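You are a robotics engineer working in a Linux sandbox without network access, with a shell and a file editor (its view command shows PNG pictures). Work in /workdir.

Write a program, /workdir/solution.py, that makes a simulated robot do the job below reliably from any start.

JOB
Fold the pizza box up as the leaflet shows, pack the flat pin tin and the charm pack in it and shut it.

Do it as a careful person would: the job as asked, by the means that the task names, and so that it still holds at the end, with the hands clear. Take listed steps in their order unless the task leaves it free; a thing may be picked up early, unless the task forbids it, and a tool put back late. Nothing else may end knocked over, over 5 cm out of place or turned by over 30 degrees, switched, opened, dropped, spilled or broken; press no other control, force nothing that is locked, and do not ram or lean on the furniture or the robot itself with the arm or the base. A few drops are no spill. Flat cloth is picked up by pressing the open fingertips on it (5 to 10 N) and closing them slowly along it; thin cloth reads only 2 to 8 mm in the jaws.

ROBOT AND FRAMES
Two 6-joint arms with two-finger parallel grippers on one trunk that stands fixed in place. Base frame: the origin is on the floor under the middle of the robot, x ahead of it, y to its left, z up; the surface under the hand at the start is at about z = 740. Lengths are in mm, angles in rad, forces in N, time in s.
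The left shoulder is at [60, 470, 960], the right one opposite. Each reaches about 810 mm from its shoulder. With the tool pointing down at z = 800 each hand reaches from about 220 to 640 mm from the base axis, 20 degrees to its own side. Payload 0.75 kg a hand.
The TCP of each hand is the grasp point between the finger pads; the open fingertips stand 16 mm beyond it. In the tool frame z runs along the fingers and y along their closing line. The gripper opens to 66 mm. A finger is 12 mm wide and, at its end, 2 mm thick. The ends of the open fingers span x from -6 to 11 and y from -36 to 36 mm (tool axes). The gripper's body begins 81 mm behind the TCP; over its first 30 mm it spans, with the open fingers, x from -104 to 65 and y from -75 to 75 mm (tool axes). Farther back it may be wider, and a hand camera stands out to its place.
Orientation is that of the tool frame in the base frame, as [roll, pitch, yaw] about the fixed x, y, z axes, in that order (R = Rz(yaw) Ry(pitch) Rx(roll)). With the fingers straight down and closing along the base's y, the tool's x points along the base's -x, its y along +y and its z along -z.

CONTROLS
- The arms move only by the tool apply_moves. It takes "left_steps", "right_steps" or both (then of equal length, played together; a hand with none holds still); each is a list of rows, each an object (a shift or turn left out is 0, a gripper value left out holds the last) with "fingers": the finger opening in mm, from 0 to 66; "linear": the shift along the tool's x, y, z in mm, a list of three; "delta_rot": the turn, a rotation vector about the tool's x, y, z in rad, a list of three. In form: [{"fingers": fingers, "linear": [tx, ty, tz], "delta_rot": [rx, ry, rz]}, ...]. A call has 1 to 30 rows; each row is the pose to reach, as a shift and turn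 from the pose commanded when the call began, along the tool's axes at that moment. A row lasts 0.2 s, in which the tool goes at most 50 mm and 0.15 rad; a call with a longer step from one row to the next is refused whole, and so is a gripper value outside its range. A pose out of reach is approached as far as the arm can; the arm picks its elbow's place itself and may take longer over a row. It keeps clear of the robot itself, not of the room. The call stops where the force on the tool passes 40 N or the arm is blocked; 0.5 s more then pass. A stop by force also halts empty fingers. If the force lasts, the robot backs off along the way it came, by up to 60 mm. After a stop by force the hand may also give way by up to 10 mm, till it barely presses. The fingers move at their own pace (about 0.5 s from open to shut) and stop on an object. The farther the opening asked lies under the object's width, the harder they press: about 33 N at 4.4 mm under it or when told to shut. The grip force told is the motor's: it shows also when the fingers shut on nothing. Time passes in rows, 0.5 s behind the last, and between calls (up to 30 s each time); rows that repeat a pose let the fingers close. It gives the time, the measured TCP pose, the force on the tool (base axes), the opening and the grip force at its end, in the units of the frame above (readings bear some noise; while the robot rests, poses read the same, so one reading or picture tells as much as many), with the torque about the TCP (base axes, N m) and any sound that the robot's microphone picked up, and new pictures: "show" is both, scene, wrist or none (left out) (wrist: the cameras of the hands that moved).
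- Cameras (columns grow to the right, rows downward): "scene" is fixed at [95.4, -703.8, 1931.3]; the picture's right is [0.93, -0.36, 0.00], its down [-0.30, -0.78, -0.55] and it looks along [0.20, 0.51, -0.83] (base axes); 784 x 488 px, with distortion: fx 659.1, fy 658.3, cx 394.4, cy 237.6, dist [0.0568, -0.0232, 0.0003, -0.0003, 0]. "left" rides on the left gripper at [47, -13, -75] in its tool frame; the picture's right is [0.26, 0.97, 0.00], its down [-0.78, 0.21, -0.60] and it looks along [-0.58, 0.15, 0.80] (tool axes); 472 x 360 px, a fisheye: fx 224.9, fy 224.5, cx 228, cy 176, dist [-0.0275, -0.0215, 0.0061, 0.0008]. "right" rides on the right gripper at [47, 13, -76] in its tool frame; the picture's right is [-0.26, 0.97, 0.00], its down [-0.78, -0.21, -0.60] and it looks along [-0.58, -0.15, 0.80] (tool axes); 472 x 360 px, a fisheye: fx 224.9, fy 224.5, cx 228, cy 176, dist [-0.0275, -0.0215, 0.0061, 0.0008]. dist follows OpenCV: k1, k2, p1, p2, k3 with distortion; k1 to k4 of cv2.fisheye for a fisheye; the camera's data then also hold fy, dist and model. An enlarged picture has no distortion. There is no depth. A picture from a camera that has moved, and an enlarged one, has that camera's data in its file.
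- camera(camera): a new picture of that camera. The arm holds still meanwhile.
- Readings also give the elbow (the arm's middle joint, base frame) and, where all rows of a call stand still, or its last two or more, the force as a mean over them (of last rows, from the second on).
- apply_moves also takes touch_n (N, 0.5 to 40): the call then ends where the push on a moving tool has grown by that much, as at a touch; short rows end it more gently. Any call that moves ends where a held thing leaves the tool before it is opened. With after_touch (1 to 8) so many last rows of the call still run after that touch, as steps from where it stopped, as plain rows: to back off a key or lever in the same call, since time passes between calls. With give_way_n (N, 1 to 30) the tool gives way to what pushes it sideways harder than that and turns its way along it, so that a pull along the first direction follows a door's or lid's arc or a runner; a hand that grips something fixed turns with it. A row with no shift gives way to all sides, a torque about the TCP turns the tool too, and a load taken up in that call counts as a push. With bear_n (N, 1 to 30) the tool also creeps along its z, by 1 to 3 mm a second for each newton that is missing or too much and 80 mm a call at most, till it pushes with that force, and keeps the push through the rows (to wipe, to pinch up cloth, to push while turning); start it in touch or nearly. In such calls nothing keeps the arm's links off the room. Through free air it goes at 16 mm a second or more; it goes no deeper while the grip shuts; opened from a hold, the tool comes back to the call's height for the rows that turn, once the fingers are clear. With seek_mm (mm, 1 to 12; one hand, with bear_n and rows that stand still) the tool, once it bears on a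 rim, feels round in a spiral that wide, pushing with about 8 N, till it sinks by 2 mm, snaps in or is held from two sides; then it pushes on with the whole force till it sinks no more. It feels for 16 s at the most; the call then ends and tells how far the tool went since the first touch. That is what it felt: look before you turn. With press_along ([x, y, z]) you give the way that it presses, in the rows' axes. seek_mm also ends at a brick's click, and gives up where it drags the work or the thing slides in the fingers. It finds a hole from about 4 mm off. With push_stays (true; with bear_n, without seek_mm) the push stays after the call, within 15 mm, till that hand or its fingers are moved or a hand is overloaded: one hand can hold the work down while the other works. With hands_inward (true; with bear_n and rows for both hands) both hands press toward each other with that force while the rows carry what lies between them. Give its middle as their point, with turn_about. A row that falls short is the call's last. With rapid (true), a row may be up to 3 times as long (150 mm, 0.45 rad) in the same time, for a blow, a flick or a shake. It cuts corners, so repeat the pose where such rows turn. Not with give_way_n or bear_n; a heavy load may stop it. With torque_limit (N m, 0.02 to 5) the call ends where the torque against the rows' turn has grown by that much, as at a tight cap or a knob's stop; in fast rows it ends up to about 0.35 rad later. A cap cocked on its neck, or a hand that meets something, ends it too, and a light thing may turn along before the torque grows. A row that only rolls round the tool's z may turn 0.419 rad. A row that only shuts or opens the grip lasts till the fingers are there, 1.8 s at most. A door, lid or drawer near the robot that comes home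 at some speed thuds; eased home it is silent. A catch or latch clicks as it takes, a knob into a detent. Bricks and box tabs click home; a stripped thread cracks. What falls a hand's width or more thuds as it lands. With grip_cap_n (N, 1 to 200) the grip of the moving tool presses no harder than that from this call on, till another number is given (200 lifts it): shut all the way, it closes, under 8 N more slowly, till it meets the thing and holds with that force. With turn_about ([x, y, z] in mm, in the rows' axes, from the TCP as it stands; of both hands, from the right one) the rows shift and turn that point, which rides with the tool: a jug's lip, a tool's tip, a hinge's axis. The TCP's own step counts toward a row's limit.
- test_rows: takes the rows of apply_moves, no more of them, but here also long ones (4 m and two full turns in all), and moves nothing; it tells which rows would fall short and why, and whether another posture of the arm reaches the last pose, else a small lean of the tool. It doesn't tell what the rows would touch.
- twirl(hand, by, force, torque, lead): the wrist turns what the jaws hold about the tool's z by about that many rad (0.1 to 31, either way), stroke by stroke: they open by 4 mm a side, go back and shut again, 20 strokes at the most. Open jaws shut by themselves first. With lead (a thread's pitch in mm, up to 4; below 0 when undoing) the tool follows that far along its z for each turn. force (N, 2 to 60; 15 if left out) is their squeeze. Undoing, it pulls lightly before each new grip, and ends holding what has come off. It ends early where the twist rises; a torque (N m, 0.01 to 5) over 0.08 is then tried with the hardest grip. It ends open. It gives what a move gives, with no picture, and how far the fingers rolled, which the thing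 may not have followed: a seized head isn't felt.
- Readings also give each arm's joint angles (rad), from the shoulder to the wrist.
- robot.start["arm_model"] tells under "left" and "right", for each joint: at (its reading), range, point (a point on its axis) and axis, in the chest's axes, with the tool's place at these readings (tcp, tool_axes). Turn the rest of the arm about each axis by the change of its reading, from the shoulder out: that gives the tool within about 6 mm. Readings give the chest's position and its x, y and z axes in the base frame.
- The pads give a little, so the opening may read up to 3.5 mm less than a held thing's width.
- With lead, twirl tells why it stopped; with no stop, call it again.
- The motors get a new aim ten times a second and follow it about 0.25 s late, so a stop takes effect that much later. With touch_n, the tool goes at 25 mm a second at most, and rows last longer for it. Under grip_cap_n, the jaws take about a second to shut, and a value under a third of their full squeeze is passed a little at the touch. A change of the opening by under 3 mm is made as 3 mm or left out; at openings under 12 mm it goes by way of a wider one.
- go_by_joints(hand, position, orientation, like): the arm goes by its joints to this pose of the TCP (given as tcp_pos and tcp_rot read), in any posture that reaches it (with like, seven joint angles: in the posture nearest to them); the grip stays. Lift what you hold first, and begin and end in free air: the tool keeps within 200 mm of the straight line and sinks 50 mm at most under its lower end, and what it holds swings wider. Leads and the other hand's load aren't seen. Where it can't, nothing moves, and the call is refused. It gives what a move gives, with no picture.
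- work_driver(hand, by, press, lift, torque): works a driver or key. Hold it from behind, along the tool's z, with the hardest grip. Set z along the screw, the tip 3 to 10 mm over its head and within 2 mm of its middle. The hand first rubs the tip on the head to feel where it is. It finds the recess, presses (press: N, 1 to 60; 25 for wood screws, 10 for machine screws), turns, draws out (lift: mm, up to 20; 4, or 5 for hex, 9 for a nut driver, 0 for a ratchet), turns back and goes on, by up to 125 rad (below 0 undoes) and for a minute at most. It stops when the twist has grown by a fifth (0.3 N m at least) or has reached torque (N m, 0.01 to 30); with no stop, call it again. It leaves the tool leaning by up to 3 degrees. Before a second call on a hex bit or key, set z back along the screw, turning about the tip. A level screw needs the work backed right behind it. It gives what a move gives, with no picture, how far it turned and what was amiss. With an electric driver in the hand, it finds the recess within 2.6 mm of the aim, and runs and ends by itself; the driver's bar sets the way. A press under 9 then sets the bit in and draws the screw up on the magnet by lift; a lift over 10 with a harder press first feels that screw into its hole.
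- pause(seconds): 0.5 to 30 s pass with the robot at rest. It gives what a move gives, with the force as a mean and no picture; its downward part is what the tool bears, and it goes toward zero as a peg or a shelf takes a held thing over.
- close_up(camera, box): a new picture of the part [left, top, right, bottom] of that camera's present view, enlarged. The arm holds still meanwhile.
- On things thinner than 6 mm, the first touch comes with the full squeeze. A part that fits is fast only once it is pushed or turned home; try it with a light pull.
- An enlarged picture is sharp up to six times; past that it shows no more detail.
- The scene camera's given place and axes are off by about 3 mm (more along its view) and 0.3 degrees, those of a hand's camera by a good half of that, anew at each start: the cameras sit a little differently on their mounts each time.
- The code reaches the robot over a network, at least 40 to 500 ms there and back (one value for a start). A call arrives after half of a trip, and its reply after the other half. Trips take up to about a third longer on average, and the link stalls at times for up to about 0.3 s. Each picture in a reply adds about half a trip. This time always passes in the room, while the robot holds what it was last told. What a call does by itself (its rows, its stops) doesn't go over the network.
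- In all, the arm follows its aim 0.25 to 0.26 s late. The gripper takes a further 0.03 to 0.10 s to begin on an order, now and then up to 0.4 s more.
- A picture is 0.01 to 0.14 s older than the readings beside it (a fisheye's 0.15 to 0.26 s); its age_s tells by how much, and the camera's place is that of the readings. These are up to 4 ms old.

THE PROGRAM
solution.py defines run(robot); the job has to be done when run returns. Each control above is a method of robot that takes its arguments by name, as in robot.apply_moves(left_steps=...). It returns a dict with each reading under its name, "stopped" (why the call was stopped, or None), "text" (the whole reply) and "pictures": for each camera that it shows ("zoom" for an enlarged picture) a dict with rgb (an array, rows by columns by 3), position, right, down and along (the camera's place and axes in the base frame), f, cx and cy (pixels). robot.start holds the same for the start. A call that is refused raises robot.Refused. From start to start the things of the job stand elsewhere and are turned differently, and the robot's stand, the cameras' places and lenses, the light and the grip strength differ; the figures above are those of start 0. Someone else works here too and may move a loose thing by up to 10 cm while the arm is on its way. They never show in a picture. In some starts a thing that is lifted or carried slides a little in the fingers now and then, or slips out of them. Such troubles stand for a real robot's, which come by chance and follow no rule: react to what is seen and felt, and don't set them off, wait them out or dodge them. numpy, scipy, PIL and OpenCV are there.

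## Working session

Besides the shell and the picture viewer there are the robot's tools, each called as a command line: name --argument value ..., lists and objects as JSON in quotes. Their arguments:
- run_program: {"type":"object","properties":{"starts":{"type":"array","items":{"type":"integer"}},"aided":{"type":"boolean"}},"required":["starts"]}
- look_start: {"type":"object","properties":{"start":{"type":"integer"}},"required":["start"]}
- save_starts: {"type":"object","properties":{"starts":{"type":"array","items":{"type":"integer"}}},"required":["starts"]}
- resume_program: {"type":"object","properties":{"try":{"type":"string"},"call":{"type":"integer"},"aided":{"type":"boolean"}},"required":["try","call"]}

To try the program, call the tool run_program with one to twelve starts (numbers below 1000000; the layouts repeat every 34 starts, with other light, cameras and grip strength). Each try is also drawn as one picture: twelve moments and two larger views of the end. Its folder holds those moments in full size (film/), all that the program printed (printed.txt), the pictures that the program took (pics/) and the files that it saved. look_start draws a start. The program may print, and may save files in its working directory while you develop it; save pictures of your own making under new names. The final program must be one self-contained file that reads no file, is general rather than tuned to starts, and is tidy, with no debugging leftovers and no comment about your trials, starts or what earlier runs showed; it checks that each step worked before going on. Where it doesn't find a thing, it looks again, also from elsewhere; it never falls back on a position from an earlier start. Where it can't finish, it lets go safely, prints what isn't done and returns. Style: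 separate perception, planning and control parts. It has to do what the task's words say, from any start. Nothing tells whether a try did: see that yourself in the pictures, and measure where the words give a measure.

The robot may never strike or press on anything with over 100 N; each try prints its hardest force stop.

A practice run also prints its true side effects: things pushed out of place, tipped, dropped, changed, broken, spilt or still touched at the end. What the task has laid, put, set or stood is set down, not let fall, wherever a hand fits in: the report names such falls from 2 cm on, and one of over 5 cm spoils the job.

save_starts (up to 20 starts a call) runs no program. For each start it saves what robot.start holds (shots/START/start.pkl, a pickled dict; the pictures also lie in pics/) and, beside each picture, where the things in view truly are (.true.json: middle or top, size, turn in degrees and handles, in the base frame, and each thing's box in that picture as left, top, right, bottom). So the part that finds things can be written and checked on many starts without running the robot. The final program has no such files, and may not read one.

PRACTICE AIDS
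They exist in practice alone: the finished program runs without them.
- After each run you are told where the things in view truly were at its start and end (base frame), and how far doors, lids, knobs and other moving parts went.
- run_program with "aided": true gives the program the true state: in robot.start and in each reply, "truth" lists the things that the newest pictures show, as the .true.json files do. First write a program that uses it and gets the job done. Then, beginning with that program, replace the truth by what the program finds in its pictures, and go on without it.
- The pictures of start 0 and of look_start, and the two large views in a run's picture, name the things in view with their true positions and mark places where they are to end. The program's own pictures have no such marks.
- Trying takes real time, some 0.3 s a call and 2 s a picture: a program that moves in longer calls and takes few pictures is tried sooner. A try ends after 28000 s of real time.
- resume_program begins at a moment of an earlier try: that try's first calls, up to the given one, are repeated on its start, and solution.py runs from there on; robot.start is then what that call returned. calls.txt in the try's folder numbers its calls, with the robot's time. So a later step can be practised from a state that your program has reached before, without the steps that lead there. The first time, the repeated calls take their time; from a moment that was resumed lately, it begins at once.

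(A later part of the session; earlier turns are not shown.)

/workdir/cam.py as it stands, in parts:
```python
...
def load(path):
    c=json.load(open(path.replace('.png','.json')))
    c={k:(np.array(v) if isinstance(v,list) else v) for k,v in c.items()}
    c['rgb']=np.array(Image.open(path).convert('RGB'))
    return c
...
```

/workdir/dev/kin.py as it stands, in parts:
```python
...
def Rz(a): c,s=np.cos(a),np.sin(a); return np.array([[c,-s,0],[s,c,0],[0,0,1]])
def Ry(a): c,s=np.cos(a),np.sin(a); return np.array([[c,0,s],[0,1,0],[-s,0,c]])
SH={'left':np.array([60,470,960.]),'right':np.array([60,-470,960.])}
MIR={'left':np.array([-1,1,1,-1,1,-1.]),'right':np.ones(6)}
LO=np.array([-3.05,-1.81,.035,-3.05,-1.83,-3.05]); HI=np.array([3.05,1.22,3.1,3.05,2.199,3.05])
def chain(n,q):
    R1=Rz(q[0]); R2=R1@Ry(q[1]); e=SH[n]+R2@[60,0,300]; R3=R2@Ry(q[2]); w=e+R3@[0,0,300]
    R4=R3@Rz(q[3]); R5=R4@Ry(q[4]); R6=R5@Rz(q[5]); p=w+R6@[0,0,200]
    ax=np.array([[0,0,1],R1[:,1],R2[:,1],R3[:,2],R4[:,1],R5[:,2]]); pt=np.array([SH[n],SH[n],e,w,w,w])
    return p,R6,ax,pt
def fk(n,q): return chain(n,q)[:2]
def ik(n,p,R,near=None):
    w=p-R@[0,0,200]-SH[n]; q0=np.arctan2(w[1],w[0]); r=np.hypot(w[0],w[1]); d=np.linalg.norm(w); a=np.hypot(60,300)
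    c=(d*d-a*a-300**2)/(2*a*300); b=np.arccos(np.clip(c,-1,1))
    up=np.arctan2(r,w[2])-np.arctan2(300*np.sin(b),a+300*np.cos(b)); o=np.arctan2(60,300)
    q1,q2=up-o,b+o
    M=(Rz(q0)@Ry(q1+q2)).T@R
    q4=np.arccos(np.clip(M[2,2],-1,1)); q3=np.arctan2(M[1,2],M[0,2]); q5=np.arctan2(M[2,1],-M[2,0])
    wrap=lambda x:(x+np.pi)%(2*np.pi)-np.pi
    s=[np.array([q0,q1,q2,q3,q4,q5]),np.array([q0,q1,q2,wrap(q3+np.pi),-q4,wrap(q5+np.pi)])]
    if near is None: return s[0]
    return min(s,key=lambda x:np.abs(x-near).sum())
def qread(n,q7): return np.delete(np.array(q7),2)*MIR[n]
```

```bash
cd /workdir; ls runs/007_start24; cat > dev/plot.py <<'E'
import numpy as np, cv2
def scatter(panels,path,cols=3,W=520,H=330):
    n=len(panels); rows=(n+cols-1)//cols; im=np.full((rows*H,cols*W,3),255,np.uint8)
    C=[(200,0,0),(0,0,220),(0,150,0),(200,0,200),(0,160,200),(90,90,90),(0,0,0)]
    for i,(title,sets) in enumerate(panels):
        ox,oy=(i%cols)*W,(i//cols)*H
        X=np.concatenate([s[0] for s in sets]);Y=np.concatenate([s[1] for s in sets])
        x0,x1,y0,y1=X.min(),X.max()+1e-9,Y.min(),Y.max()+1e-9
        f=lambda x,y:(int(ox+50+(x-x0)/(x1-x0)*(W-65)),int(oy+H-25-(y-y0)/(y1-y0)*(H-50)))
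        for t in np.linspace(0,1,5):
            y=y0+t*(y1-y0);x=x0+t*(x1-x0)
            cv2.line(im,f(x0,y),f(x1,y),(225,225,225));cv2.line(im,f(x,y0),f(x,y1),(225,225,225))
            cv2.putText(im,'%.3g'%y,(ox+2,f(x0,y)[1]+4),0,.4,(0,0,0));cv2.putText(im,'%.3g'%x,(f(x,y0)[0]-15,oy+H-8),0,.4,(0,0,0))
        cv2.putText(im,title,(ox+60,oy+16),0,.5,(0,0,0))
        for k,s in enumerate(sets):
            for x,y in zip(s[0],s[1]): cv2.circle(im,f(x,y),2,C[k%7],-1)
    cv2.imwrite(path,im)
E
python3 - <<'E'
import sys; sys.path.insert(0,'dev')
from kin import *
from plot import *
import pickle
D=[]
for run in ('007_start24','007_start5'):
    for d in pickle.load(open(f'runs/{run}/data.pkl','rb')):
        n=d['n']; qm=qread(n,d['q']); qm2=ik(n,d['p'],d['R'],qm)
        qs=np.array([ik(n,p,R,qm) for p,R in d['rows']])
        if len(qs)<2: continue
        p,R,ax,pt=chain(n,qm)
        # gravity-like lever arms
        lev=np.array([np.cross(p-R[:,2]*120-pt[i],[0,0,-1])@ax[i] for i in range(6)])
        D.append((qs[-1],qm-qs[-1],qs[-1]-qs[max(-len(qs),-3)],lev,n=='left',run=='007_start5',qm2-qm))
q,e,v,lev,left,r5,dd=[np.array(x) for x in zip(*D)]
print((dd.mean(0)*1000).round(1),(dd.std(0)*1000).round(1))
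P=[]
for j in range(6):
    x=lev[:,j] if j else q[:,0]
    P.append((f'e{j} mrad',[(x[m],e[m,j]*1000) for m in ((v[:,j]>.008)&~r5,(v[:,j]<-.008)&~r5,(v[:,j]>.008)&r5,(v[:,j]<-.008)&r5)]))
scatter(P,'m0.png')
E
```

```text
calls.txt
data.pkl
film
film.png
pics
printed.txt
solution.py
[-0.1 -2.1  1.8  0.  -0.2 -0.1] [0.7 0.9 1.3 1.2 1.3 1.7]
```

View /workdir/m0.png

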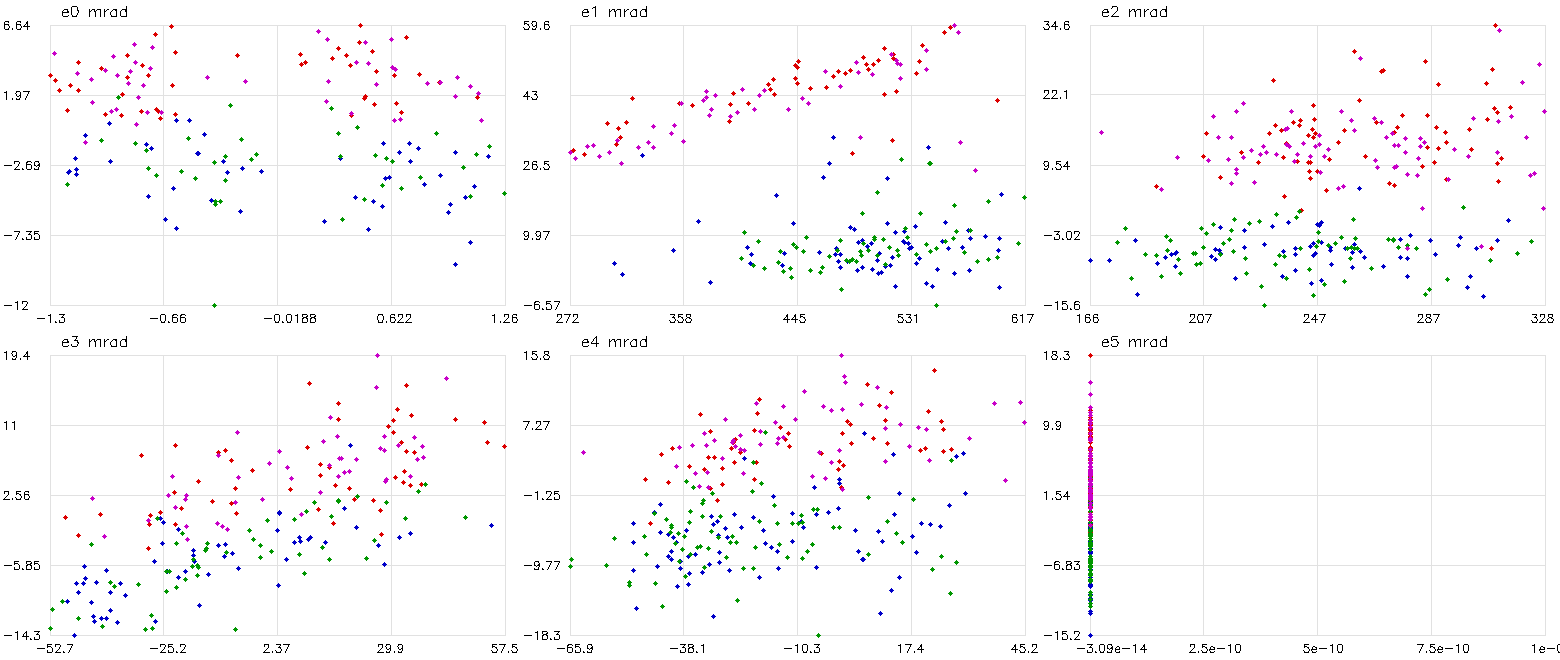

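```bash
cd /workdir; cat > dev/fit1.py <<'E'
import sys; sys.path.insert(0,'dev')
from kin import *
from plot import *
import pickle
from scipy.optimize import least_squares
np.set_printoptions(precision=3,suppress=True,linewidth=150)
A=[d for run in ('007_start24','007_start5') for d in pickle.load(open(f'runs/{run}/data.pkl','rb'))]
def fk2(n,q,x):
    R1=Rz(q[0]); R2=R1@Ry(q[1]); e=SH[n]+[0,0,x[4]]+R2@[x[0],0,x[1]]; R3=R2@Ry(q[2]); w=e+R3@[0,0,x[2]]
    R6=R3@Rz(q[3])@Ry(q[4])@Rz(q[5]); return w+R6@[x[5],0,x[3]]
r=least_squares(lambda x:np.concatenate([fk2(d['n'],qread(d['n'],d['q']),x)-d['p'] for d in A]),[60,300,300,200,0,0])
print(r.x,r.fun.std())
D=[]
for k,d in enumerate(A):
    n=d['n']; qm=qread(n,d['q']); qm=ik(n,d['p'],d['R'],qm)
    qs=np.array([ik(n,p,R,qm) for p,R in d['rows']])
    p,R,ax,pt=chain(n,qm)
    lev=np.array([np.cross(p-R@[-10,0,110]-pt[i],[0,0,-1])@ax[i] for i in range(6)])
    D.append(dict(qs=qs,qm=qm,lev=lev,new=k%90==0,fe=np.sin(qm[1]+qm[2]),up=np.sin(qm[1]+.197)))
P=[]
for j in range(6):
    def sim(x):
        out=[];prev=None
        for d in D:
            g=d['lev'][j]/1000
            mid=x[0]+x[1]*g; half=x[2]+x[3]*abs(g)
            cur=d['qs'][0][j] if d['new'] else prev
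            for q in d['qs'][:,j]: cur=np.clip(cur,q+(mid-half)/1000,q+(mid+half)/1000)
            out.append((d['qm'][j]-cur)*1000); prev=d['qm'][j]
        return np.array(out)
    r=least_squares(sim,[0,10,4,10],loss='soft_l1',f_scale=2); print(j,r.x,r.fun.std())
    q=np.array([d['qm'][j] for d in D]); 
    P.append((f'res{j} vs q',[(q[i:i+90],r.fun[i:i+90]) for i in range(0,360,90)]))
scatter(P,'m0.png')
E
python3 dev/fit1.py
```

```text
[ 59.552 300.046 299.981 199.75   -0.022  -0.073] 0.2970771866734997
0 [-0.008  9.945  2.724 10.   ] 1.798272200882396
1 [-2.284 57.841  5.055 33.809] 3.2186155542202863
2 [-0.147 21.913  6.121 11.078] 5.253034960365199
3 [ -0.092 107.793   2.708  25.321] 3.3985338044367204
4 [ 0.281 41.433  5.123 -2.116] 3.8399711312702727
5 [  -0.274 -148.199    3.778    9.214] 3.924247691512277
```

View /workdir/m0.png

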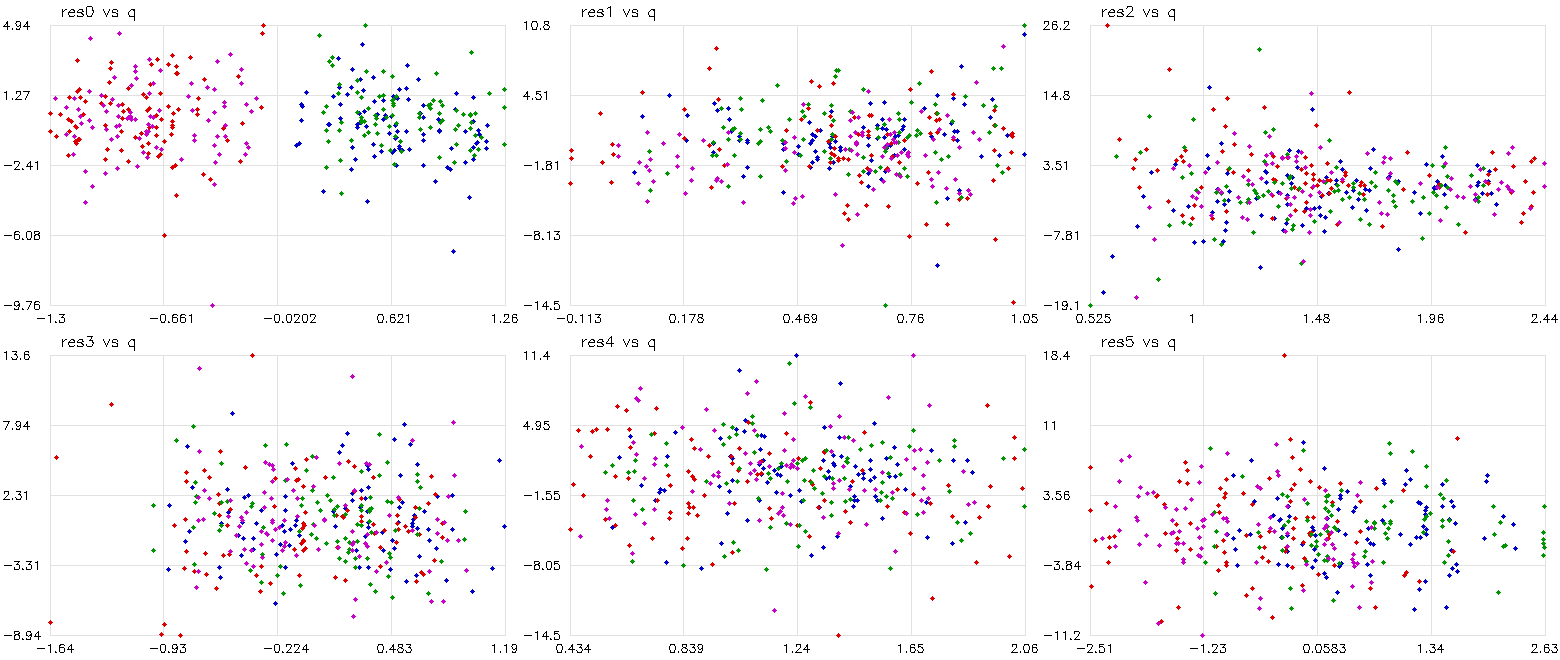

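```bash
cd /workdir; sed -i 's/\[60,0,300\]/[59.55,0,300]/; s/np.hypot(60,300)/np.hypot(59.55,300)/; s/np.arctan2(60,300)/np.arctan2(59.55,300)/; s/\[0,0,200\]/[0,0,199.8]/g' dev/kin.py
cat > dev/lib1.py <<'E'
import numpy as np, cv2, pickle
from scipy.spatial.transform import Rotation as Rot
np.set_printoptions(precision=1, suppress=True, linewidth=160)
LOG=open('log.txt','w')
def log(*a): print(*a,file=LOG,flush=True)
def unit(v):
    v=np.asarray(v,float); return v/np.linalg.norm(v)
def frame(z,y):
    z=unit(z); y=np.asarray(y,float); y=unit(y-z*(y@z)); return np.c_[np.cross(y,z),y,z]
def rv(R): return Rot.from_matrix(R).as_rotvec()
def ex(v): return Rot.from_rotvec(v).as_matrix()
DOWN=frame([0,0,-1],[0,1,0]); Z=np.array([0,0,1.]); X=np.array([1.,0,0]); Y=np.array([0,1.,0]); rad=np.radians
SAG=np.array([[0,-2.3,-.1,0,.3,0],[0,57.8,21.9,108,41,-148]]); PLAY=np.array([[2.7,5,6.1,2.7,5,3.8],[0,33.8,11,25,0,9]])
def play(n,q):
    p,R,ax,pt=chain(n,q); g=np.einsum('ij,ij->i',np.cross(p-R@[-10,0,110]-pt,[0,0,-1]),ax)/1000
    return (SAG[0]+SAG[1]*g)/1000,(PLAY[0]+PLAY[1]*abs(g))/1000
class Hand:
    def __init__(s,rig,name):
        s.rig=rig; s.name=name; s.read(rig.last); s.cp=s.p.copy(); s.cR=s.R.copy(); s.dq=s.q.copy(); s.sgn=np.zeros(6); s.tip=np.array([2.5,0,16]); s.dp=s.p.copy(); s.dR=s.R.copy()
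    def read(s,r):
        n=s.name
        if n+'_tcp_pos' not in r: return
        s.p=np.array(r[n+'_tcp_pos']); s.R=Rot.from_euler('xyz',r[n+'_tcp_rot']).as_matrix()
        s.F=np.array(r[n+'_wrist_force']); s.open=r[n+'_opening']; s.q=ik(n,s.p,s.R,qread(n,r[n+'_joint angles']))
    @property
    def at(s): return s.p+s.R@s.tip
    @property
    def aim(s): return s.dp+s.dR@s.tip
    def rows(s,way,step=20,turn=0.1):
        out=[]; p,R=s.aim,s.dR; cp,cR=s.cp,s.cR
        for w in way:
            p1=np.asarray(w[0],float); R1=R if len(w)<2 or w[1] is None else w[1]
            v=rv(R.T@R1); n=max(1,int(np.ceil(max(np.linalg.norm(p1-p)/step,np.linalg.norm(v)/turn))))
            for i in range(1,n+1):
                s.dR=R@ex(v*i/n); s.dp=p+(p1-p)*i/n-s.dR@s.tip
                q=ik(s.name,s.dp,s.dR,s.dq)
                if np.linalg.norm(fk(s.name,q)[0]-s.dp)>1 or (q<LO).any() or (q>HI).any(): log('  UNREACHABLE',s.name,s.aim,np.degrees(q))
                s.sgn=np.clip(s.sgn+(q-s.dq)/.002,-1,1); s.dq=q
                mid,half=play(s.name,q); a,A=fk(s.name,q-mid+s.sgn*half)
                u=rv(cR.T@A); m=int(np.ceil(max(np.linalg.norm(a-cp)/48,np.linalg.norm(u)/.145,1e-6)))
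                for j in range(1,m+1): out.append((cp+(a-cp)*j/m,cR@ex(u*j/m)))
                cp,cR=a,A
            p,R=p1,R1
        return out
    def go(s,way,step=20,turn=0.1,fingers=None,tag='',**kw):
        rows=s.rows(way,step,turn)
        while rows:
            part,rows=rows[:30],rows[30:]
            st=[dict(linear=(s.cR.T@(p-s.cp)).tolist(),delta_rot=rv(s.cR.T@R).tolist()) for p,R in part]
            if fingers is not None:
                for d in st: d['fingers']=fingers
            k=dict(kw)
            if rows: k.pop('show',None)
            r=s.rig.call('apply_moves',**{s.name+'_steps':st},**k)
            s.cp,s.cR=part[-1]
            if r['stopped']: break
        s.log(tag,r)
        if kw.get('show'): s.rig.angles()
        return r
    def jump(s,p,R,tag='jump'):
        p=np.array(p,float)-R@s.tip
        q=ik(s.name,p,R); like=np.insert(q*MIR[s.name],2,0)
        r=s.rig.call('go_by_joints',hand=s.name,position=p.tolist(),orientation=Rot.from_matrix(R).as_euler('xyz').tolist(),like=like.tolist())
        s.cp,s.cR=p,R; s.dp,s.dR,s.dq=s.p.copy(),s.R.copy(),s.q.copy()
        mid,half=play(s.name,s.q); s.sgn=np.clip((ik(s.name,p,R,s.q)-s.q+mid)/half,-1,1)
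        s.log(tag,r); return r
    def log(s,tag,r):
        log(f"#{s.rig.n} {s.name[0]} {tag} aim {s.aim-s.rig.o} err {s.at-s.aim} rot {np.degrees(rv(s.R@s.dR.T))} F {s.F} o {s.open}",r['stopped'] or '',s.rig.extra(r))
class Rig:
    def __init__(s,robot):
        s.robot=robot; s.last=robot.start; s.n=0; s.truth={}; s.o=np.zeros(3)
        s.L=Hand(s,'left'); s.R=Hand(s,'right'); s.note(s.last)
    def note(s,r):
        for x in r.get('truth') or []: s.truth[x['name'].replace('pizza box ','')]=x
    def extra(s,r):
        known=('clock','left_','right_','chest','left joints','right joints')
        return ' | '.join(l for l in r['text'].split('\n') if not l.startswith(known))
    def call(s,f,**kw):
        r=getattr(s.robot,f)(**kw); s.n+=1; s.last=r; s.L.read(r); s.R.read(r); s.note(r); return r
    def zoom(s,p,w=130):
        c=s.robot.start['scene']; d=np.array(p)-c['position']; z=d@c['along']; u=c['cx']+c['f']*(d@c['right'])/z; v=c['cy']+c['f']*(d@c['down'])/z
        s.call('close_up',camera='scene',box=[int(u-w/2),int(v-w*.31),int(u+w/2),int(v+w*.31)]); s.angles()
    def angles(s):
        t=s.truth
        log('   box',t['pizza box']['centre'],t['pizza box']['yaw'],t['pizza box']['tilt'],{k:v['now'] for k,v in t.items() if abs(v.get('now',0))>0.4})
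E
cat > dev/e3.py <<'E'
def run(robot):
    g=Rig(robot); L,R=g.L,g.R
    o=np.array(g.truth['pizza box']['centre'],float); o[2]=740; g.o=o
    A=frame([0,np.sin(rad(45)),-np.cos(rad(45))],Y)
    R.tip=np.array([2.5,-21,16]); 
    R.jump(o+[0,-395,120],A)
    B=frame([.2,-.3,-1],Y)
    L.jump(o+[0,20,120],B)
    L.go([(o+[0,20,20],B)],fingers=0); L.go([(o+[0,20,-10],)],step=5,tag='hold',show='scene')
    R.go([(o+[0,-390,15],A)],fingers=40); R.go([(o+[0,-390,-6],)],step=4,tag='touch',show='wrist')
    z=R.at[2]-740
    R.go([(o+[0,-390,z-2],)],step=4,tag='ease')
    for y in (-380,-372,-366,-360,-350):
        R.go([(o+[0,y,z-2],)],step=3,tag='slide',show='wrist')
    g.zoom(o+[0,-350,0])
    for zz in (5,10,20):
        R.go([(o+[0,-350,z+zz],)],step=3,tag='lift',show='wrist')
    g.zoom(o+[0,-350,0])
E
cat dev/kin.py dev/lib1.py dev/e3.py > solution.py
cat > mont.py <<'E'
import sys,glob
from PIL import Image,ImageDraw
run=sorted(glob.glob('runs/'+sys.argv[1]+'*'))[0]; pat=sys.argv[2] if len(sys.argv)>2 else '*'
fs=sorted(f for p in pat.split(',') for f in glob.glob(f'{run}/pics/{p}.png'))
cols=int(sys.argv[3]) if len(sys.argv)>3 else 4; w=int(sys.argv[4]) if len(sys.argv)>4 else 472; h=int(w*.7)
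W=Image.new('RGB',(w*cols,h*((len(fs)+cols-1)//cols)))
for i,f in enumerate(fs):
    im=Image.open(f).convert('RGB'); s=min(w/im.width,h/im.height); im=im.resize((int(im.width*s),int(im.height*s)),Image.LANCZOS); ImageDraw.Draw(im).text((3,3),f.split('/')[-1][:-4],fill=(255,0,0)); W.paste(im,(w*(i%cols),h*(i//cols)))
W.save('m0.png')
E
```

```text
(no output)
```

run_program --starts '[24]' --aided true

```text
start 24: the program crashed; ended at 18 s after 12 calls; force stops 0; side effects: swap box is still touched; swap box flap is still touched; picture: runs/008_start24/film.png
truly, at the start (base frame, mm): pizza box middle [390.0, -40.0, 741.0], turned 180.0 degrees; flat pin tin middle [404.0, 375.0, 756.0], turned -177.0 degrees; pizza box inside top [390.0, -42.0, 743.0], turned 180.0 degrees; charm pack middle [415.0, 282.0, 756.0], turned -168.0 degrees; pizza box right side middle [274.0, -40.0, 741.0], turned to 0.0 degrees (shut 90.0, open 0.0); pizza box right back ear middle [274.0, -161.0, 741.0], turned to 0.0 degrees (shut 90.0, open 0.0); pizza box back wall middle [390.0, -162.0, 741.0], turned to -0.0 degrees (shut 90.0, open 0.0); pizza box right front ear middle [274.0, 82.0, 741.0], turned to -0.0 degrees (shut 90.0, open 0.0); notions board middle [409.0, 328.0, 744.0], turned -173.0 degrees; pizza box front wall middle [390.0, 81.0, 741.0], turned to -0.0 degrees (shut 90.0, open 0.0); pizza box wall top middle [390.0, 109.0, 741.0], turned to -0.0 degrees (shut 90.0, open 0.0); pizza box right lid wing middle [284.0, -281.0, 741.0], turned to 0.0 degrees (shut 90.0, open 0.0); pizza box inner wall middle [390.0, 136.0, 741.0], turned to 0.0 degrees (shut 90.0, open 0.0); pizza box left side middle [506.0, -40.0, 741.0], turned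 to 0.0 degrees (shut 90.0, open 0.0); pizza box lid middle [390.0, -278.0, 741.0], turned to 0.0 degrees (shut 90.0, open 0.0); pizza box left back ear middle [506.0, -161.0, 741.0], turned to 0.0 degrees (shut 90.0, open 0.0)
truly, at the end (base frame, mm): pizza box middle [397.0, -40.0, 741.0], turned -180.0 degrees; flat pin tin middle [404.0, 375.0, 756.0], turned -177.0 degrees; pizza box inside top [397.0, -41.0, 743.0], turned -180.0 degrees; charm pack middle [415.0, 282.0, 756.0], turned -168.0 degrees; pizza box lid flap middle [398.0, -388.0, 741.0], turned to -0.0 degrees (shut 90.0, open 0.0); pizza box front wall middle [396.0, 82.0, 742.0], turned to 0.2 degrees (shut 90.0, open 0.0); pizza box left side middle [513.0, -39.0, 742.0], turned to 0.0 degrees (shut 90.0, open 0.0); pizza box wall top middle [396.0, 110.0, 742.0], turned to -0.0 degrees (shut 90.0, open 0.0); pizza box right side middle [281.0, -40.0, 742.0], turned to 0.0 degrees (shut 90.0, open 0.0); pizza box lid middle [398.0, -277.0, 742.0], turned to -0.0 degrees (shut 90.0, open 0.0); pizza box left front ear middle [512.0, 83.0, 742.0], turned to 0.0 degrees (shut 90.0, open 0.0); pizza box inner wall middle [396.0, 137.0, 742.0], turned to -0.0 degrees (shut 90.0, open 0.0); pizza box back wall middle [397.0, -161.0, 742.0], turned to 0.0 degrees (shut 90.0, open 0.0); pizza box right front ear middle [280.0, 82.0, 742.0], turned to 0.0 degrees (shut 90.0, open 0.0); pizza box left lid wing middle [504.0, -280.0, 742.0], turned to 0.0 degrees (shut 90.0, open 0.0); pizza box right lid wing middle [292.0, -281.0, 742.0], turned to 0.0 degrees (shut 90.0, open 0.0)
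truly, parts that move: pizza box right side turns from 90 (shut) to 0 (open) degrees: 0 at the start, 0 to 0 on the way, 0 at the end; pizza box right back ear turns from 90 (shut) to 0 (open) degrees: 0 at the start, 0 to 0 on the way, 0 at the end; pizza box back wall turns from 90 (shut) to 0 (open) degrees: -0 at the start, -0 to -0 on the way, 0 at the end; pizza box right front ear turns from 90 (shut) to 0 (open) degrees: -0 at the start, -0 to -0 on the way, 0 at the end; pizza box front wall turns from 90 (shut) to 0 (open) degrees: -0 at the start, -0 to 0.2 on the way, 0.2 at the end; pizza box wall top turns from 90 (shut) to 0 (open) degrees: -0 at the start, -0 to -0 on the way, -0 at the end; pizza box right lid wing turns from 90 (shut) to 0 (open) degrees: 0 at the start, 0 to 0 on the way, 0 at the end; pizza box inner wall turns from 90 (shut) to 0 (open) degrees: 0 at the start, 0 to 0 on the way, -0 at the end
Traceback (most recent call last):
  File "solution.py", line 125, in run
    g.zoom(o+[0,-350,0])
    ~~~~~~^^^^^^^^^^^^^^
  File "solution.py", line 106, in zoom
    c=s.robot.start['scene']; d=np.array(p)-c['position']; z=d@c['along']; u=c['cx']+c['f']*(d@c['right'])/z; v=c['cy']+c['f']*(d@c['down'])/z
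      ~~~~~~~~~~~~~^^^^^^^^^
KeyError: 'scene'
```

```bash
cd /workdir; cat runs/008*/log.txt; python3 mont.py 008 '00[1-9]*,0[1-9]*'
```

```text
#1 r jump aim [  -3.7 -394.1  109.4] err [0. 0. 0.] rot [0. 0. 0.] F [10.2 -2.6 -3.8] o 66.0  
#2 l jump aim [ -2.7  26.7 111.3] err [0. 0. 0.] rot [0. 0. 0.] F [-9.9 13.7  1.3] o 66.0  
#3 l  aim [ 0. 20. 20.] err [-0.8 -0.1 -2.2] rot [0.1 0.3 0.2] F [ 3.8 -4.3  4.2] o 0.0  
#4 l hold aim [  0.  20. -10.] err [ 3.  -6.8 18.5] rot [-1.7 -0.8  0.3] F [-11.1  16.   18.8] o 0.0  
   box [394.0, -47.0, 741.0] 180.0 0 {}
#5 r  aim [   0. -390.   15.] err [-2.6  0.5 -0.3] rot [-0.1  0.4  0. ] F [-4.1 -0.3  5. ] o 40.0  
#6 r touch aim [   0. -390.   -6.] err [ 0.5 -0.2  5.7] rot [0.2 0.2 0. ] F [-17.   -3.1  25.8] o 38.2  
   box [394.0, -47.0, 741.0] 180.0 0 {}
#7 r ease aim [   0.  -390.    -2.3] err [0.4 0.2 2.6] rot [ 0.2  0.2 -0.1] F [ 3.6 -5.2 -0.8] o 39.5  
#8 r slide aim [   0.  -380.    -2.3] err [ 1.7 -0.2  3. ] rot [-0.1 -0.3 -0.3] F [ 7.1 -3.  -1.3] o 40.0  
   box [394.0, -47.0, 741.0] 180.0 0 {}
#9 r slide aim [   0.  -372.    -2.3] err [ 2.4 -2.3  3.2] rot [-0.1 -0.4 -0.4] F [ 5.6 -5.2 -2.2] o 40.1  
   box [394.0, -47.0, 741.0] 180.0 0 {}
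#10 r slide aim [   0.  -366.    -2.3] err [ 2.7 -8.   3.1] rot [-0.2 -0.4 -0.8] F [  5.7 -11.9   1.6] o 40.0  
   box [394.0, -47.0, 741.0] 180.0 0 {}
#11 r slide aim [   0.  -360.    -2.3] err [  5.3 -12.5   3.2] rot [-0.7 -0.9 -1.3] F [  5.8 -16.6   2.4] o 40.6  
   box [395.0, -46.0, 741.0] -180.0 0 {}
#12 r slide aim [   0.  -350.    -2.3] err [  8.7 -16.1   3.3] rot [-1.  -1.4 -1.6] F [  7.  -17.6   0.9] o 41.0  
   box [397.0, -40.0, 742.0] -180.0 0 {}
```

View /workdir/m0.png

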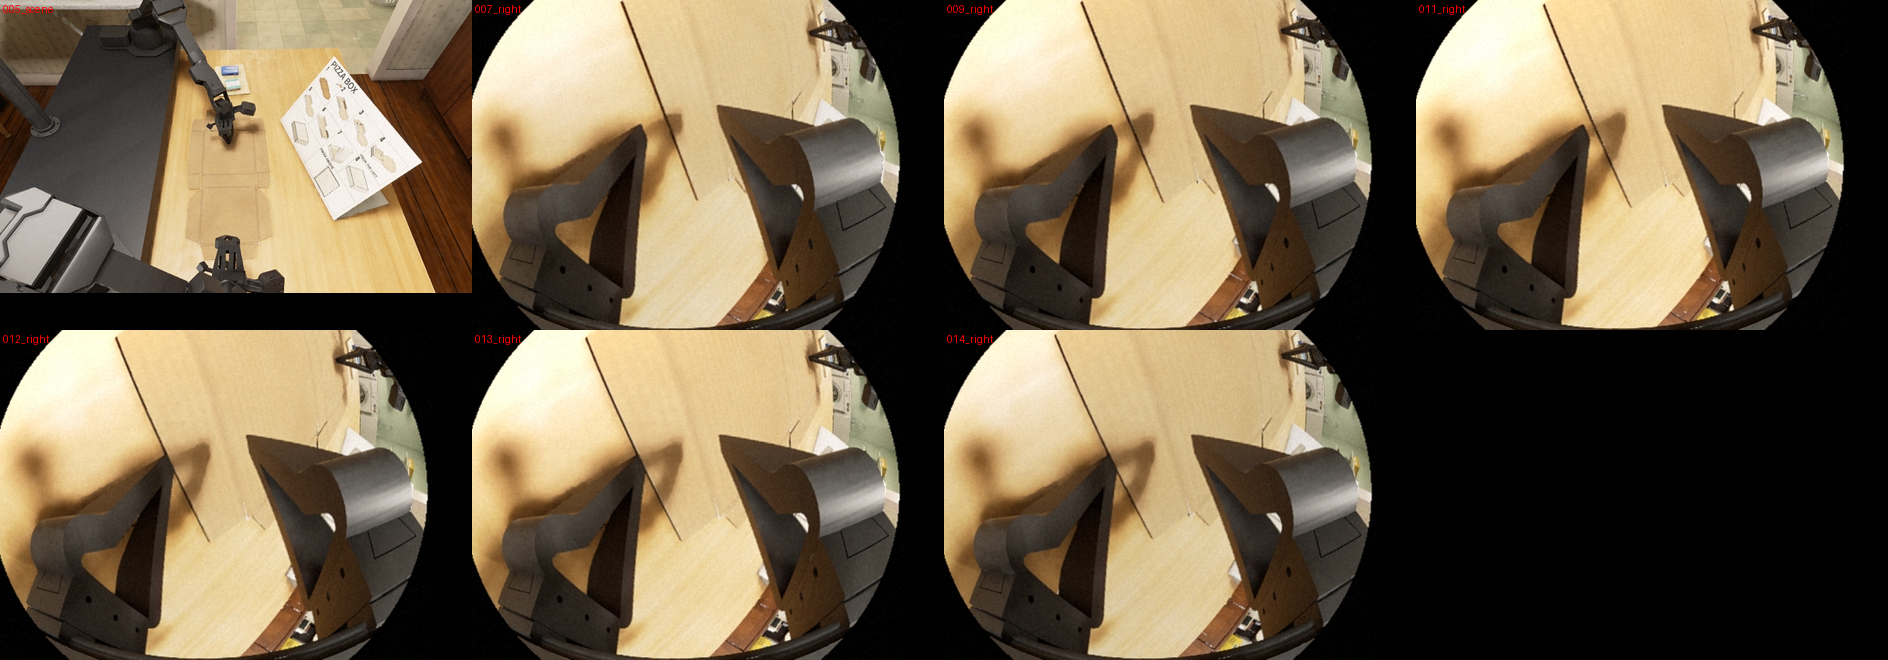

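```bash
cd /workdir; cat > dev/fit2.py <<'E'
import sys; sys.path.insert(0,'dev')
from kin import *
from plot import *
import pickle
np.set_printoptions(precision=3,suppress=True,linewidth=150)
A=[d for run in ('007_start24','007_start5') for d in pickle.load(open(f'runs/{run}/data.pkl','rb'))]
D=[]
for k,d in enumerate(A):
    n=d['n']; qm=qread(n,d['q']); qm=ik(n,d['p'],d['R'],qm); qc=ik(n,*d['rows'][-1],qm)
    p,R,ax,pt=chain(n,qm)
    lev=np.array([np.cross(p-R@[-10,0,110]-pt[i],[0,0,-1])@ax[i] for i in range(6)])/1000
    tau=np.array([ax[i]@(np.cross(p-pt[i],d['F'])/1000+d['T']) for i in range(6)])
    D.append((qm-qc,lev,tau))
e,lev,tau=[np.array(x) for x in zip(*D)]
P=[]
for j in range(6):
    M=np.c_[tau[:,j],lev[:,j],np.ones(len(e))]; x=np.linalg.lstsq(M,e[:,j]*1000,rcond=None)[0]; r=e[:,j]*1000-M@x
    print(j,'K',1000/x[0],x,r.std())
    P.append((f'{j} e vs tau',[(tau[i:i+90,j],(e[:,j]*1000-M[:,1:]@x[1:])[i:i+90]) for i in range(0,360,90)]))
scatter(P,'m0.png')
E
python3 dev/fit2.py
```

```text
0 K 3106.3396348940214 [0.322 0.    0.004] 3.173524472715463
1 K -3522.298507884515 [ -0.284 -33.169  35.951] 17.01276270159068
2 K 417.61243416132885 [ 2.395 15.727  0.646] 5.167392950178407
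3 K 13728.185653463472 [  0.073 127.612   0.036] 4.681097300882595
4 K -860.6578901990432 [-1.162 80.1    0.941] 5.420896038603339
5 K 85.67347939543686 [  11.672 -258.326   -0.369] 5.444838726948991
```

View /workdir/m0.png

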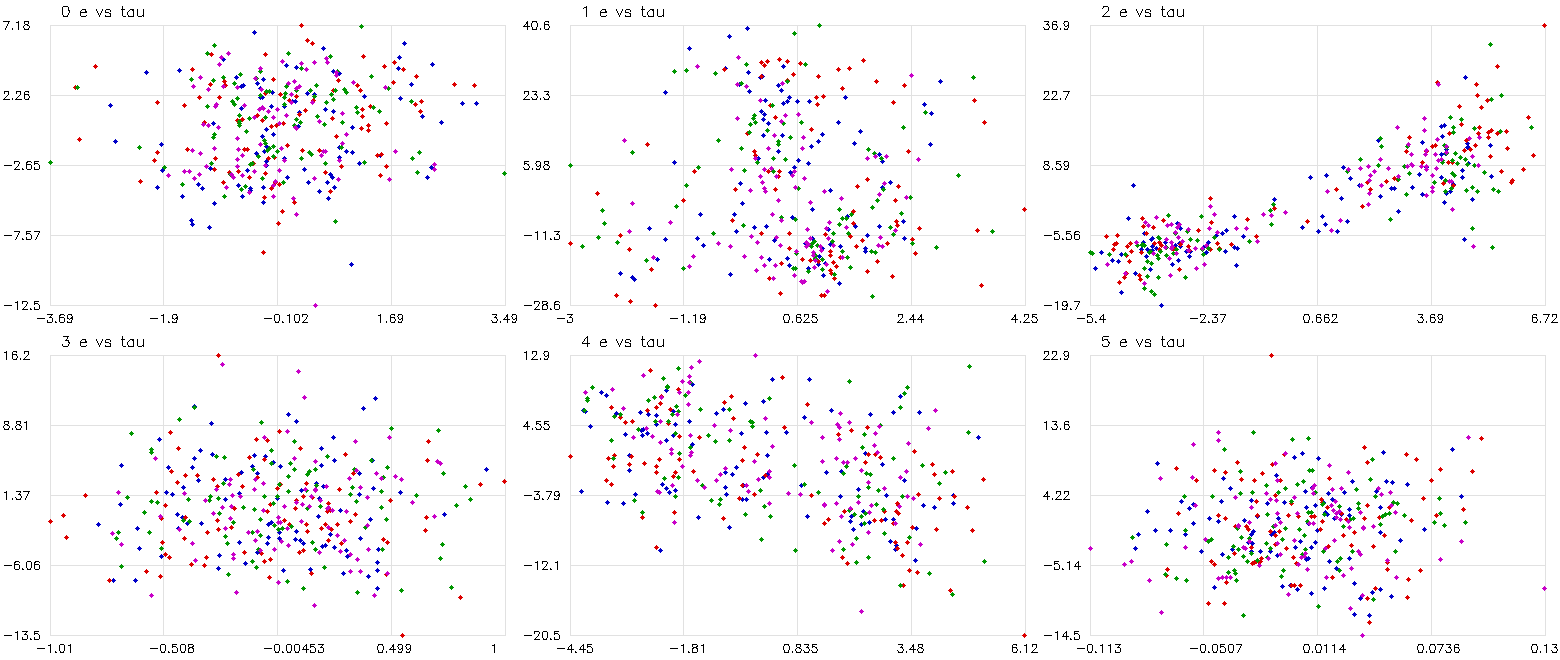

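```bash
cd /workdir; cat > dev/fit2.py <<'E'
import sys; sys.path.insert(0,'dev')
from kin import *
import pickle
np.set_printoptions(precision=3,suppress=True,linewidth=150)
A=[d for run in ('007_start24','007_start5') for d in pickle.load(open(f'runs/{run}/data.pkl','rb'))]
for mode in ('pos','pos3',.1,.3,.03):
  M=[];Y=[];TT=[]
  for k,d in enumerate(A):
    n=d['n']; qm=qread(n,d['q']); qm=ik(n,d['p'],d['R'],qm); qc=ik(n,*d['rows'][-1],qm)
    p,R,ax,pt=chain(n,qm)
    lev=np.array([np.cross(p-R@[-10,0,110]-pt[i],[0,0,-1])@ax[i] for i in range(6)])/1000
    J=np.cross(ax,p-pt)/1000
    if mode=='pos': P=np.linalg.pinv(J)
    elif mode=='pos3': P=np.c_[np.linalg.pinv(J[:3]),np.zeros((3,3))]
    else:
        B=np.c_[J,ax]; P=(np.linalg.inv(B.T@B+np.diag([0,0,0,1,1,1])/mode*.1)@B.T)[:3]
    M.append(np.c_[P*(qm-qc),P*lev]);Y.append(d['F']);TT.append(d['T'])
  M=np.concatenate(M);Y=np.concatenate(Y); x=np.linalg.lstsq(M,Y,rcond=None)[0]; print(mode,x,(Y-M@x).std(),Y.std())
print(np.std(TT,0))
E
python3 dev/fit2.py
```

```text
pos [ 85.201  91.303 509.877 172.545 166.542  -0.      0.     -3.078  -8.088 -10.403 -15.468  -0.   ] 4.407903890587115 8.528890824937537
pos3 [ 37.257  72.578 185.701   0.      0.      0.      0.     -1.95   -1.094   0.      0.      0.   ] 4.694126535778927 8.528890824937537
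0.1 [ 59.835 122.558 349.156  65.117 214.119 -21.729   0.     -4.452  -4.872   2.542 -19.016 -35.411] 3.8364459819386765 8.528890824937537
0.3 [ 37.446 134.647 216.001   0.936 169.084 -13.246   0.     -5.122  -2.279   8.328 -13.727 -11.107] 3.5357392880652037 8.528890824937537
0.03 [  83.099  104.653  453.635  115.878  197.445  -78.259    0.      -3.657   -7.038   -1.576  -17.825 -103.038] 4.157147760746548 8.528890824937537
[0.181 0.205 0.118]
```

```bash
cd /workdir; python3 - <<'E'
s=open('dev/lib1.py').read()
a=s.index('SAG=');b=s.index('class Hand')
s=s[:a]+'''SAG=np.array([[0,-2.3,-.1,0,.3,0],[0,57.8,21.9,108,55,-148]]); PLAY=np.array([[2.7,5,6.1,2.7,5,3.8],[.2,.585,.5,.23,.1,.06]]); KJ=np.array([250,260,500,55,100,30.])
def play(n,q,push,tip):
    p,R,ax,pt=chain(n,q); g=np.einsum('ij,ij->i',np.cross(p-R@[-10,0,110]-pt,[0,0,-1]),ax)/1000
    bend=SAG[1]*g-np.einsum('ij,ij->i',np.cross(p+R@tip-pt,push),ax)/KJ
    return (SAG[0]+bend)/1000,(PLAY[0]+PLAY[1]*abs(bend))/1000
'''+s[b:]
s=s.replace("s.dR=s.R.copy()\n    def read","s.dR=s.R.copy(); s.push=np.zeros(3)\n    def read")
s=s.replace("v=rv(R.T@R1); n=max(1,int(np.ceil(max(np.linalg.norm(p1-p)/step,np.linalg.norm(v)/turn))))","f0=s.push; f1=f0 if len(w)<3 else np.asarray(w[2],float)\n            v=rv(R.T@R1); n=max(1,int(np.ceil(max(np.linalg.norm(p1-p)/step,np.linalg.norm(v)/turn,np.linalg.norm(f1-f0)/4))))")
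s=s.replace("mid,half=play(s.name,q);","s.push=f0+(f1-f0)*i/n; mid,half=play(s.name,q,s.push,s.tip);").replace("play(s.name,s.q)","play(s.name,s.q,s.push,s.tip)")
s=s.replace("s.robot.start['scene']","s.robot.start['pictures']['scene']")
open('dev/lib1.py','w').write(s)
E
cat > dev/e3.py <<'E'
def run(robot):
    g=Rig(robot); L,R=g.L,g.R
    o=np.array(g.truth['pizza box']['centre'],float); o[2]=740; g.o=o
    A=frame([0,np.sin(rad(45)),-np.cos(rad(45))],Y)
    R.tip=np.array([2.5,-21,16]); 
    R.jump(o+[0,-395,120],A)
    B=frame([.2,-.3,-1],Y)
    L.jump(o+[0,20,120],B)
    L.go([(o+[0,20,20],B)],fingers=0); L.go([(o+[0,20,7],)],step=5,tag='near'); L.go([(L.aim,None,-12*Z)],tag='hold',show='scene')
    R.go([(o+[0,-385,15],A)],fingers=40); R.go([(o+[0,-385,-1],)],step=4,tag='touch')
    R.go([(o+[0,-368,-1],)],step=3,tag='slide',show='wrist')
    def arc(a,r=42): return o+[0,-330-r*np.cos(rad(a)),r*np.sin(rad(a))]
    for a in (5,10,20,30,45,60):
        R.go([(arc(a,38),)],step=2,tag=f'lift {a}',show='wrist')
    g.zoom(o+[0,-350,0])
    R.go([(R.aim+[0,-40,0],)],step=5,tag='back',show='wrist')
    g.zoom(o+[0,-350,0])
E
cat dev/kin.py dev/lib1.py dev/e3.py > solution.py
```

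```text
(no output)
```

run_program --starts '[24]' --aided true

```text
start 24: the program ran to its end; ended at 24 s after 17 calls; force stops 0; side effects: swap box is still touched; picture: runs/009_start24/film.png
truly, at the start (base frame, mm): pizza box middle [390.0, -40.0, 741.0], turned 180.0 degrees; flat pin tin middle [404.0, 375.0, 756.0], turned -177.0 degrees; pizza box inside top [390.0, -42.0, 743.0], turned 180.0 degrees; charm pack middle [415.0, 282.0, 756.0], turned -168.0 degrees; pizza box right side middle [274.0, -40.0, 741.0], turned to 0.0 degrees (shut 90.0, open 0.0); pizza box right back ear middle [274.0, -161.0, 741.0], turned to 0.0 degrees (shut 90.0, open 0.0); pizza box back wall middle [390.0, -162.0, 741.0], turned to -0.0 degrees (shut 90.0, open 0.0); pizza box right front ear middle [274.0, 82.0, 741.0], turned to -0.0 degrees (shut 90.0, open 0.0); notions board middle [409.0, 328.0, 744.0], turned -173.0 degrees; pizza box front wall middle [390.0, 81.0, 741.0], turned to -0.0 degrees (shut 90.0, open 0.0); pizza box wall top middle [390.0, 109.0, 741.0], turned to -0.0 degrees (shut 90.0, open 0.0); pizza box right lid wing middle [284.0, -281.0, 741.0], turned to 0.0 degrees (shut 90.0, open 0.0); pizza box inner wall middle [390.0, 136.0, 741.0], turned to 0.0 degrees (shut 90.0, open 0.0); pizza box left side middle [506.0, -40.0, 741.0], turned to 0.0 degrees (shut 90.0, open 0.0); pizza box lid middle [390.0, -278.0, 741.0], turned to 0.0 degrees (shut 90.0, open 0.0); pizza box left back ear middle [506.0, -161.0, 741.0], turned to 0.0 degrees (shut 90.0, open 0.0)
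truly, at the end (base frame, mm): pizza box middle [390.0, -40.0, 741.0], turned 180.0 degrees; flat pin tin middle [404.0, 375.0, 756.0], turned -177.0 degrees; pizza box inside top [390.0, -42.0, 743.0], turned 180.0 degrees; charm pack middle [415.0, 282.0, 756.0], turned -168.0 degrees; pizza box lid flap middle [390.0, -389.0, 741.0], turned to 0.0 degrees (shut 90.0, open 0.0); pizza box front wall middle [390.0, 81.0, 742.0], turned to 0.0 degrees (shut 90.0, open 0.0); pizza box wall top middle [390.0, 109.0, 742.0], turned to -0.0 degrees (shut 90.0, open 0.0); pizza box left side middle [506.0, -40.0, 742.0], turned to 0.0 degrees (shut 90.0, open 0.0); pizza box right side middle [274.0, -40.0, 742.0], turned to 0.0 degrees (shut 90.0, open 0.0); pizza box left front ear middle [506.0, 82.0, 742.0], turned to 0.0 degrees (shut 90.0, open 0.0); pizza box inner wall middle [390.0, 136.0, 742.0], turned to -0.0 degrees (shut 90.0, open 0.0); pizza box right front ear middle [274.0, 82.0, 742.0], turned to 0.0 degrees (shut 90.0, open 0.0); pizza box back wall middle [390.0, -162.0, 741.0], turned to 0.0 degrees (shut 90.0, open 0.0); pizza box lid middle [390.0, -278.0, 741.0], turned to -0.0 degrees (shut 90.0, open 0.0); pizza box left lid wing middle [496.0, -281.0, 742.0], turned to 0.0 degrees (shut 90.0, open 0.0); pizza box left back ear middle [506.0, -161.0, 742.0], turned to 0.0 degrees (shut 90.0, open 0.0)
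truly, parts that move: pizza box right side turns from 90 (shut) to 0 (open) degrees: 0 at the start, 0 to 0 on the way, 0 at the end; pizza box right back ear turns from 90 (shut) to 0 (open) degrees: 0 at the start, 0 to 0 on the way, 0 at the end; pizza box back wall turns from 90 (shut) to 0 (open) degrees: -0 at the start, -0 to -0 on the way, 0 at the end; pizza box right front ear turns from 90 (shut) to 0 (open) degrees: -0 at the start, -0 to -0 on the way, 0 at the end; pizza box front wall turns from 90 (shut) to 0 (open) degrees: -0 at the start, -0 to -0 on the way, 0 at the end; pizza box wall top turns from 90 (shut) to 0 (open) degrees: -0 at the start, -0 to -0 on the way, -0 at the end; pizza box right lid wing turns from 90 (shut) to 0 (open) degrees: 0 at the start, 0 to 0 on the way, 0 at the end; pizza box inner wall turns from 90 (shut) to 0 (open) degrees: 0 at the start, 0 to 0 on the way, -0 at the end
```

```bash
cd /workdir; cat runs/009*/log.txt; python3 mont.py 009 '00[1-9]*,0[1-9]*'
```

```text
#1 r jump aim [  -4.1 -394.1  109.3] err [0. 0. 0.] rot [0. 0. 0.] F [10.7 -2.9 -3.9] o 66.0  
#2 l jump aim [ -2.6  26.8 111.5] err [0. 0. 0.] rot [0. 0. 0.] F [-10.7  14.7   1.2] o 66.0  
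#3 l  aim [ 0. 20. 20.] err [-0.5  0.4 -1.5] rot [ 0.4  0.2 -0. ] F [ 1.2 -0.3  4.8] o 0.0  
#4 l near aim [ 0. 20.  7.] err [ 0.3 -1.8  1.9] rot [-0.4 -0.1  0.1] F [ 1.9 -4.2  8.2] o 0.0  
#5 l hold aim [ 0. 20.  7.] err [ 0.1 -1.9  1.6] rot [-0.4 -0.2  0.4] F [ 5.2 -7.3  7.1] o 0.0  
   box [390.0, -41.0, 741.0] 180.0 0 {}
#6 r  aim [   0. -385.   15.] err [-1.4  1.4 -0.2] rot [0.  0.4 0. ] F [-1.2  0.7  4.5] o 40.0  
#7 r touch aim [   0. -385.   -1.] err [0.  1.2 1.6] rot [0.1 0.2 0.1] F [-8.9  0.  12.5] o 39.4  
#8 r slide aim [   0. -368.   -1.] err [ 0.5 -1.7  1.7] rot [-0.1 -0.1 -0.6] F [ 7.7 -3.5 -4.9] o 40.0  
   box [390.0, -40.0, 741.0] 180.0 0 {}
#9 r lift 5 aim [   0.  -367.9    3.3] err [-2.4  0.1 -2.1] rot [ 0.   0.5 -0.1] F [ 6.  -2.  -9.5] o 40.1  
   box [390.0, -40.0, 741.0] 180.0 0 {}
#10 r lift 10 aim [   0.  -367.4    6.6] err [-1.9  0.5 -1.3] rot [0.  0.4 0.1] F [ 7.8 -1.8 -9.9] o 40.0  
   box [390.0, -40.0, 741.0] 180.0 0 {}
#11 r lift 20 aim [   0.  -365.7   13. ] err [-1.7 -0.8 -0.9] rot [ 0.   0.4 -0. ] F [ 7.7 -2.4 -9.3] o 40.0  
   box [390.0, -40.0, 741.0] 180.0 0 {}
#12 r lift 30 aim [   0.  -362.9   19. ] err [-1.6 -0.3 -0.8] rot [ 0.   0.4 -0. ] F [ 8.1 -1.6 -9.5] o 40.0  
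   box [390.0, -40.0, 741.0] 180.0 0 {}
#13 r lift 45 aim [   0.  -356.9   26.9] err [-1.5  1.2 -0.4] rot [-0.1  0.4  0.2] F [ 9.5 -2.  -8.5] o 40.0  
   box [390.0, -40.0, 741.0] 180.0 0 {}
#14 r lift 60 aim [   0.  -349.    32.9] err [-0.5  0.8 -0.8] rot [ 0.4  0.3 -0.2] F [ 9.1 -2.6 -8. ] o 40.0  
   box [390.0, -40.0, 741.0] 180.0 0 {}
   box [390.0, -40.0, 741.0] 180.0 0 {}
#16 r back aim [   0.  -389.    32.9] err [-0.8  0.2  0.3] rot [0.2 0.1 0. ] F [-7.9  3.8  4.2] o 40.0  
   box [390.0, -40.0, 741.0] 180.0 0 {}
   box [390.0, -40.0, 741.0] 180.0 0 {}
```

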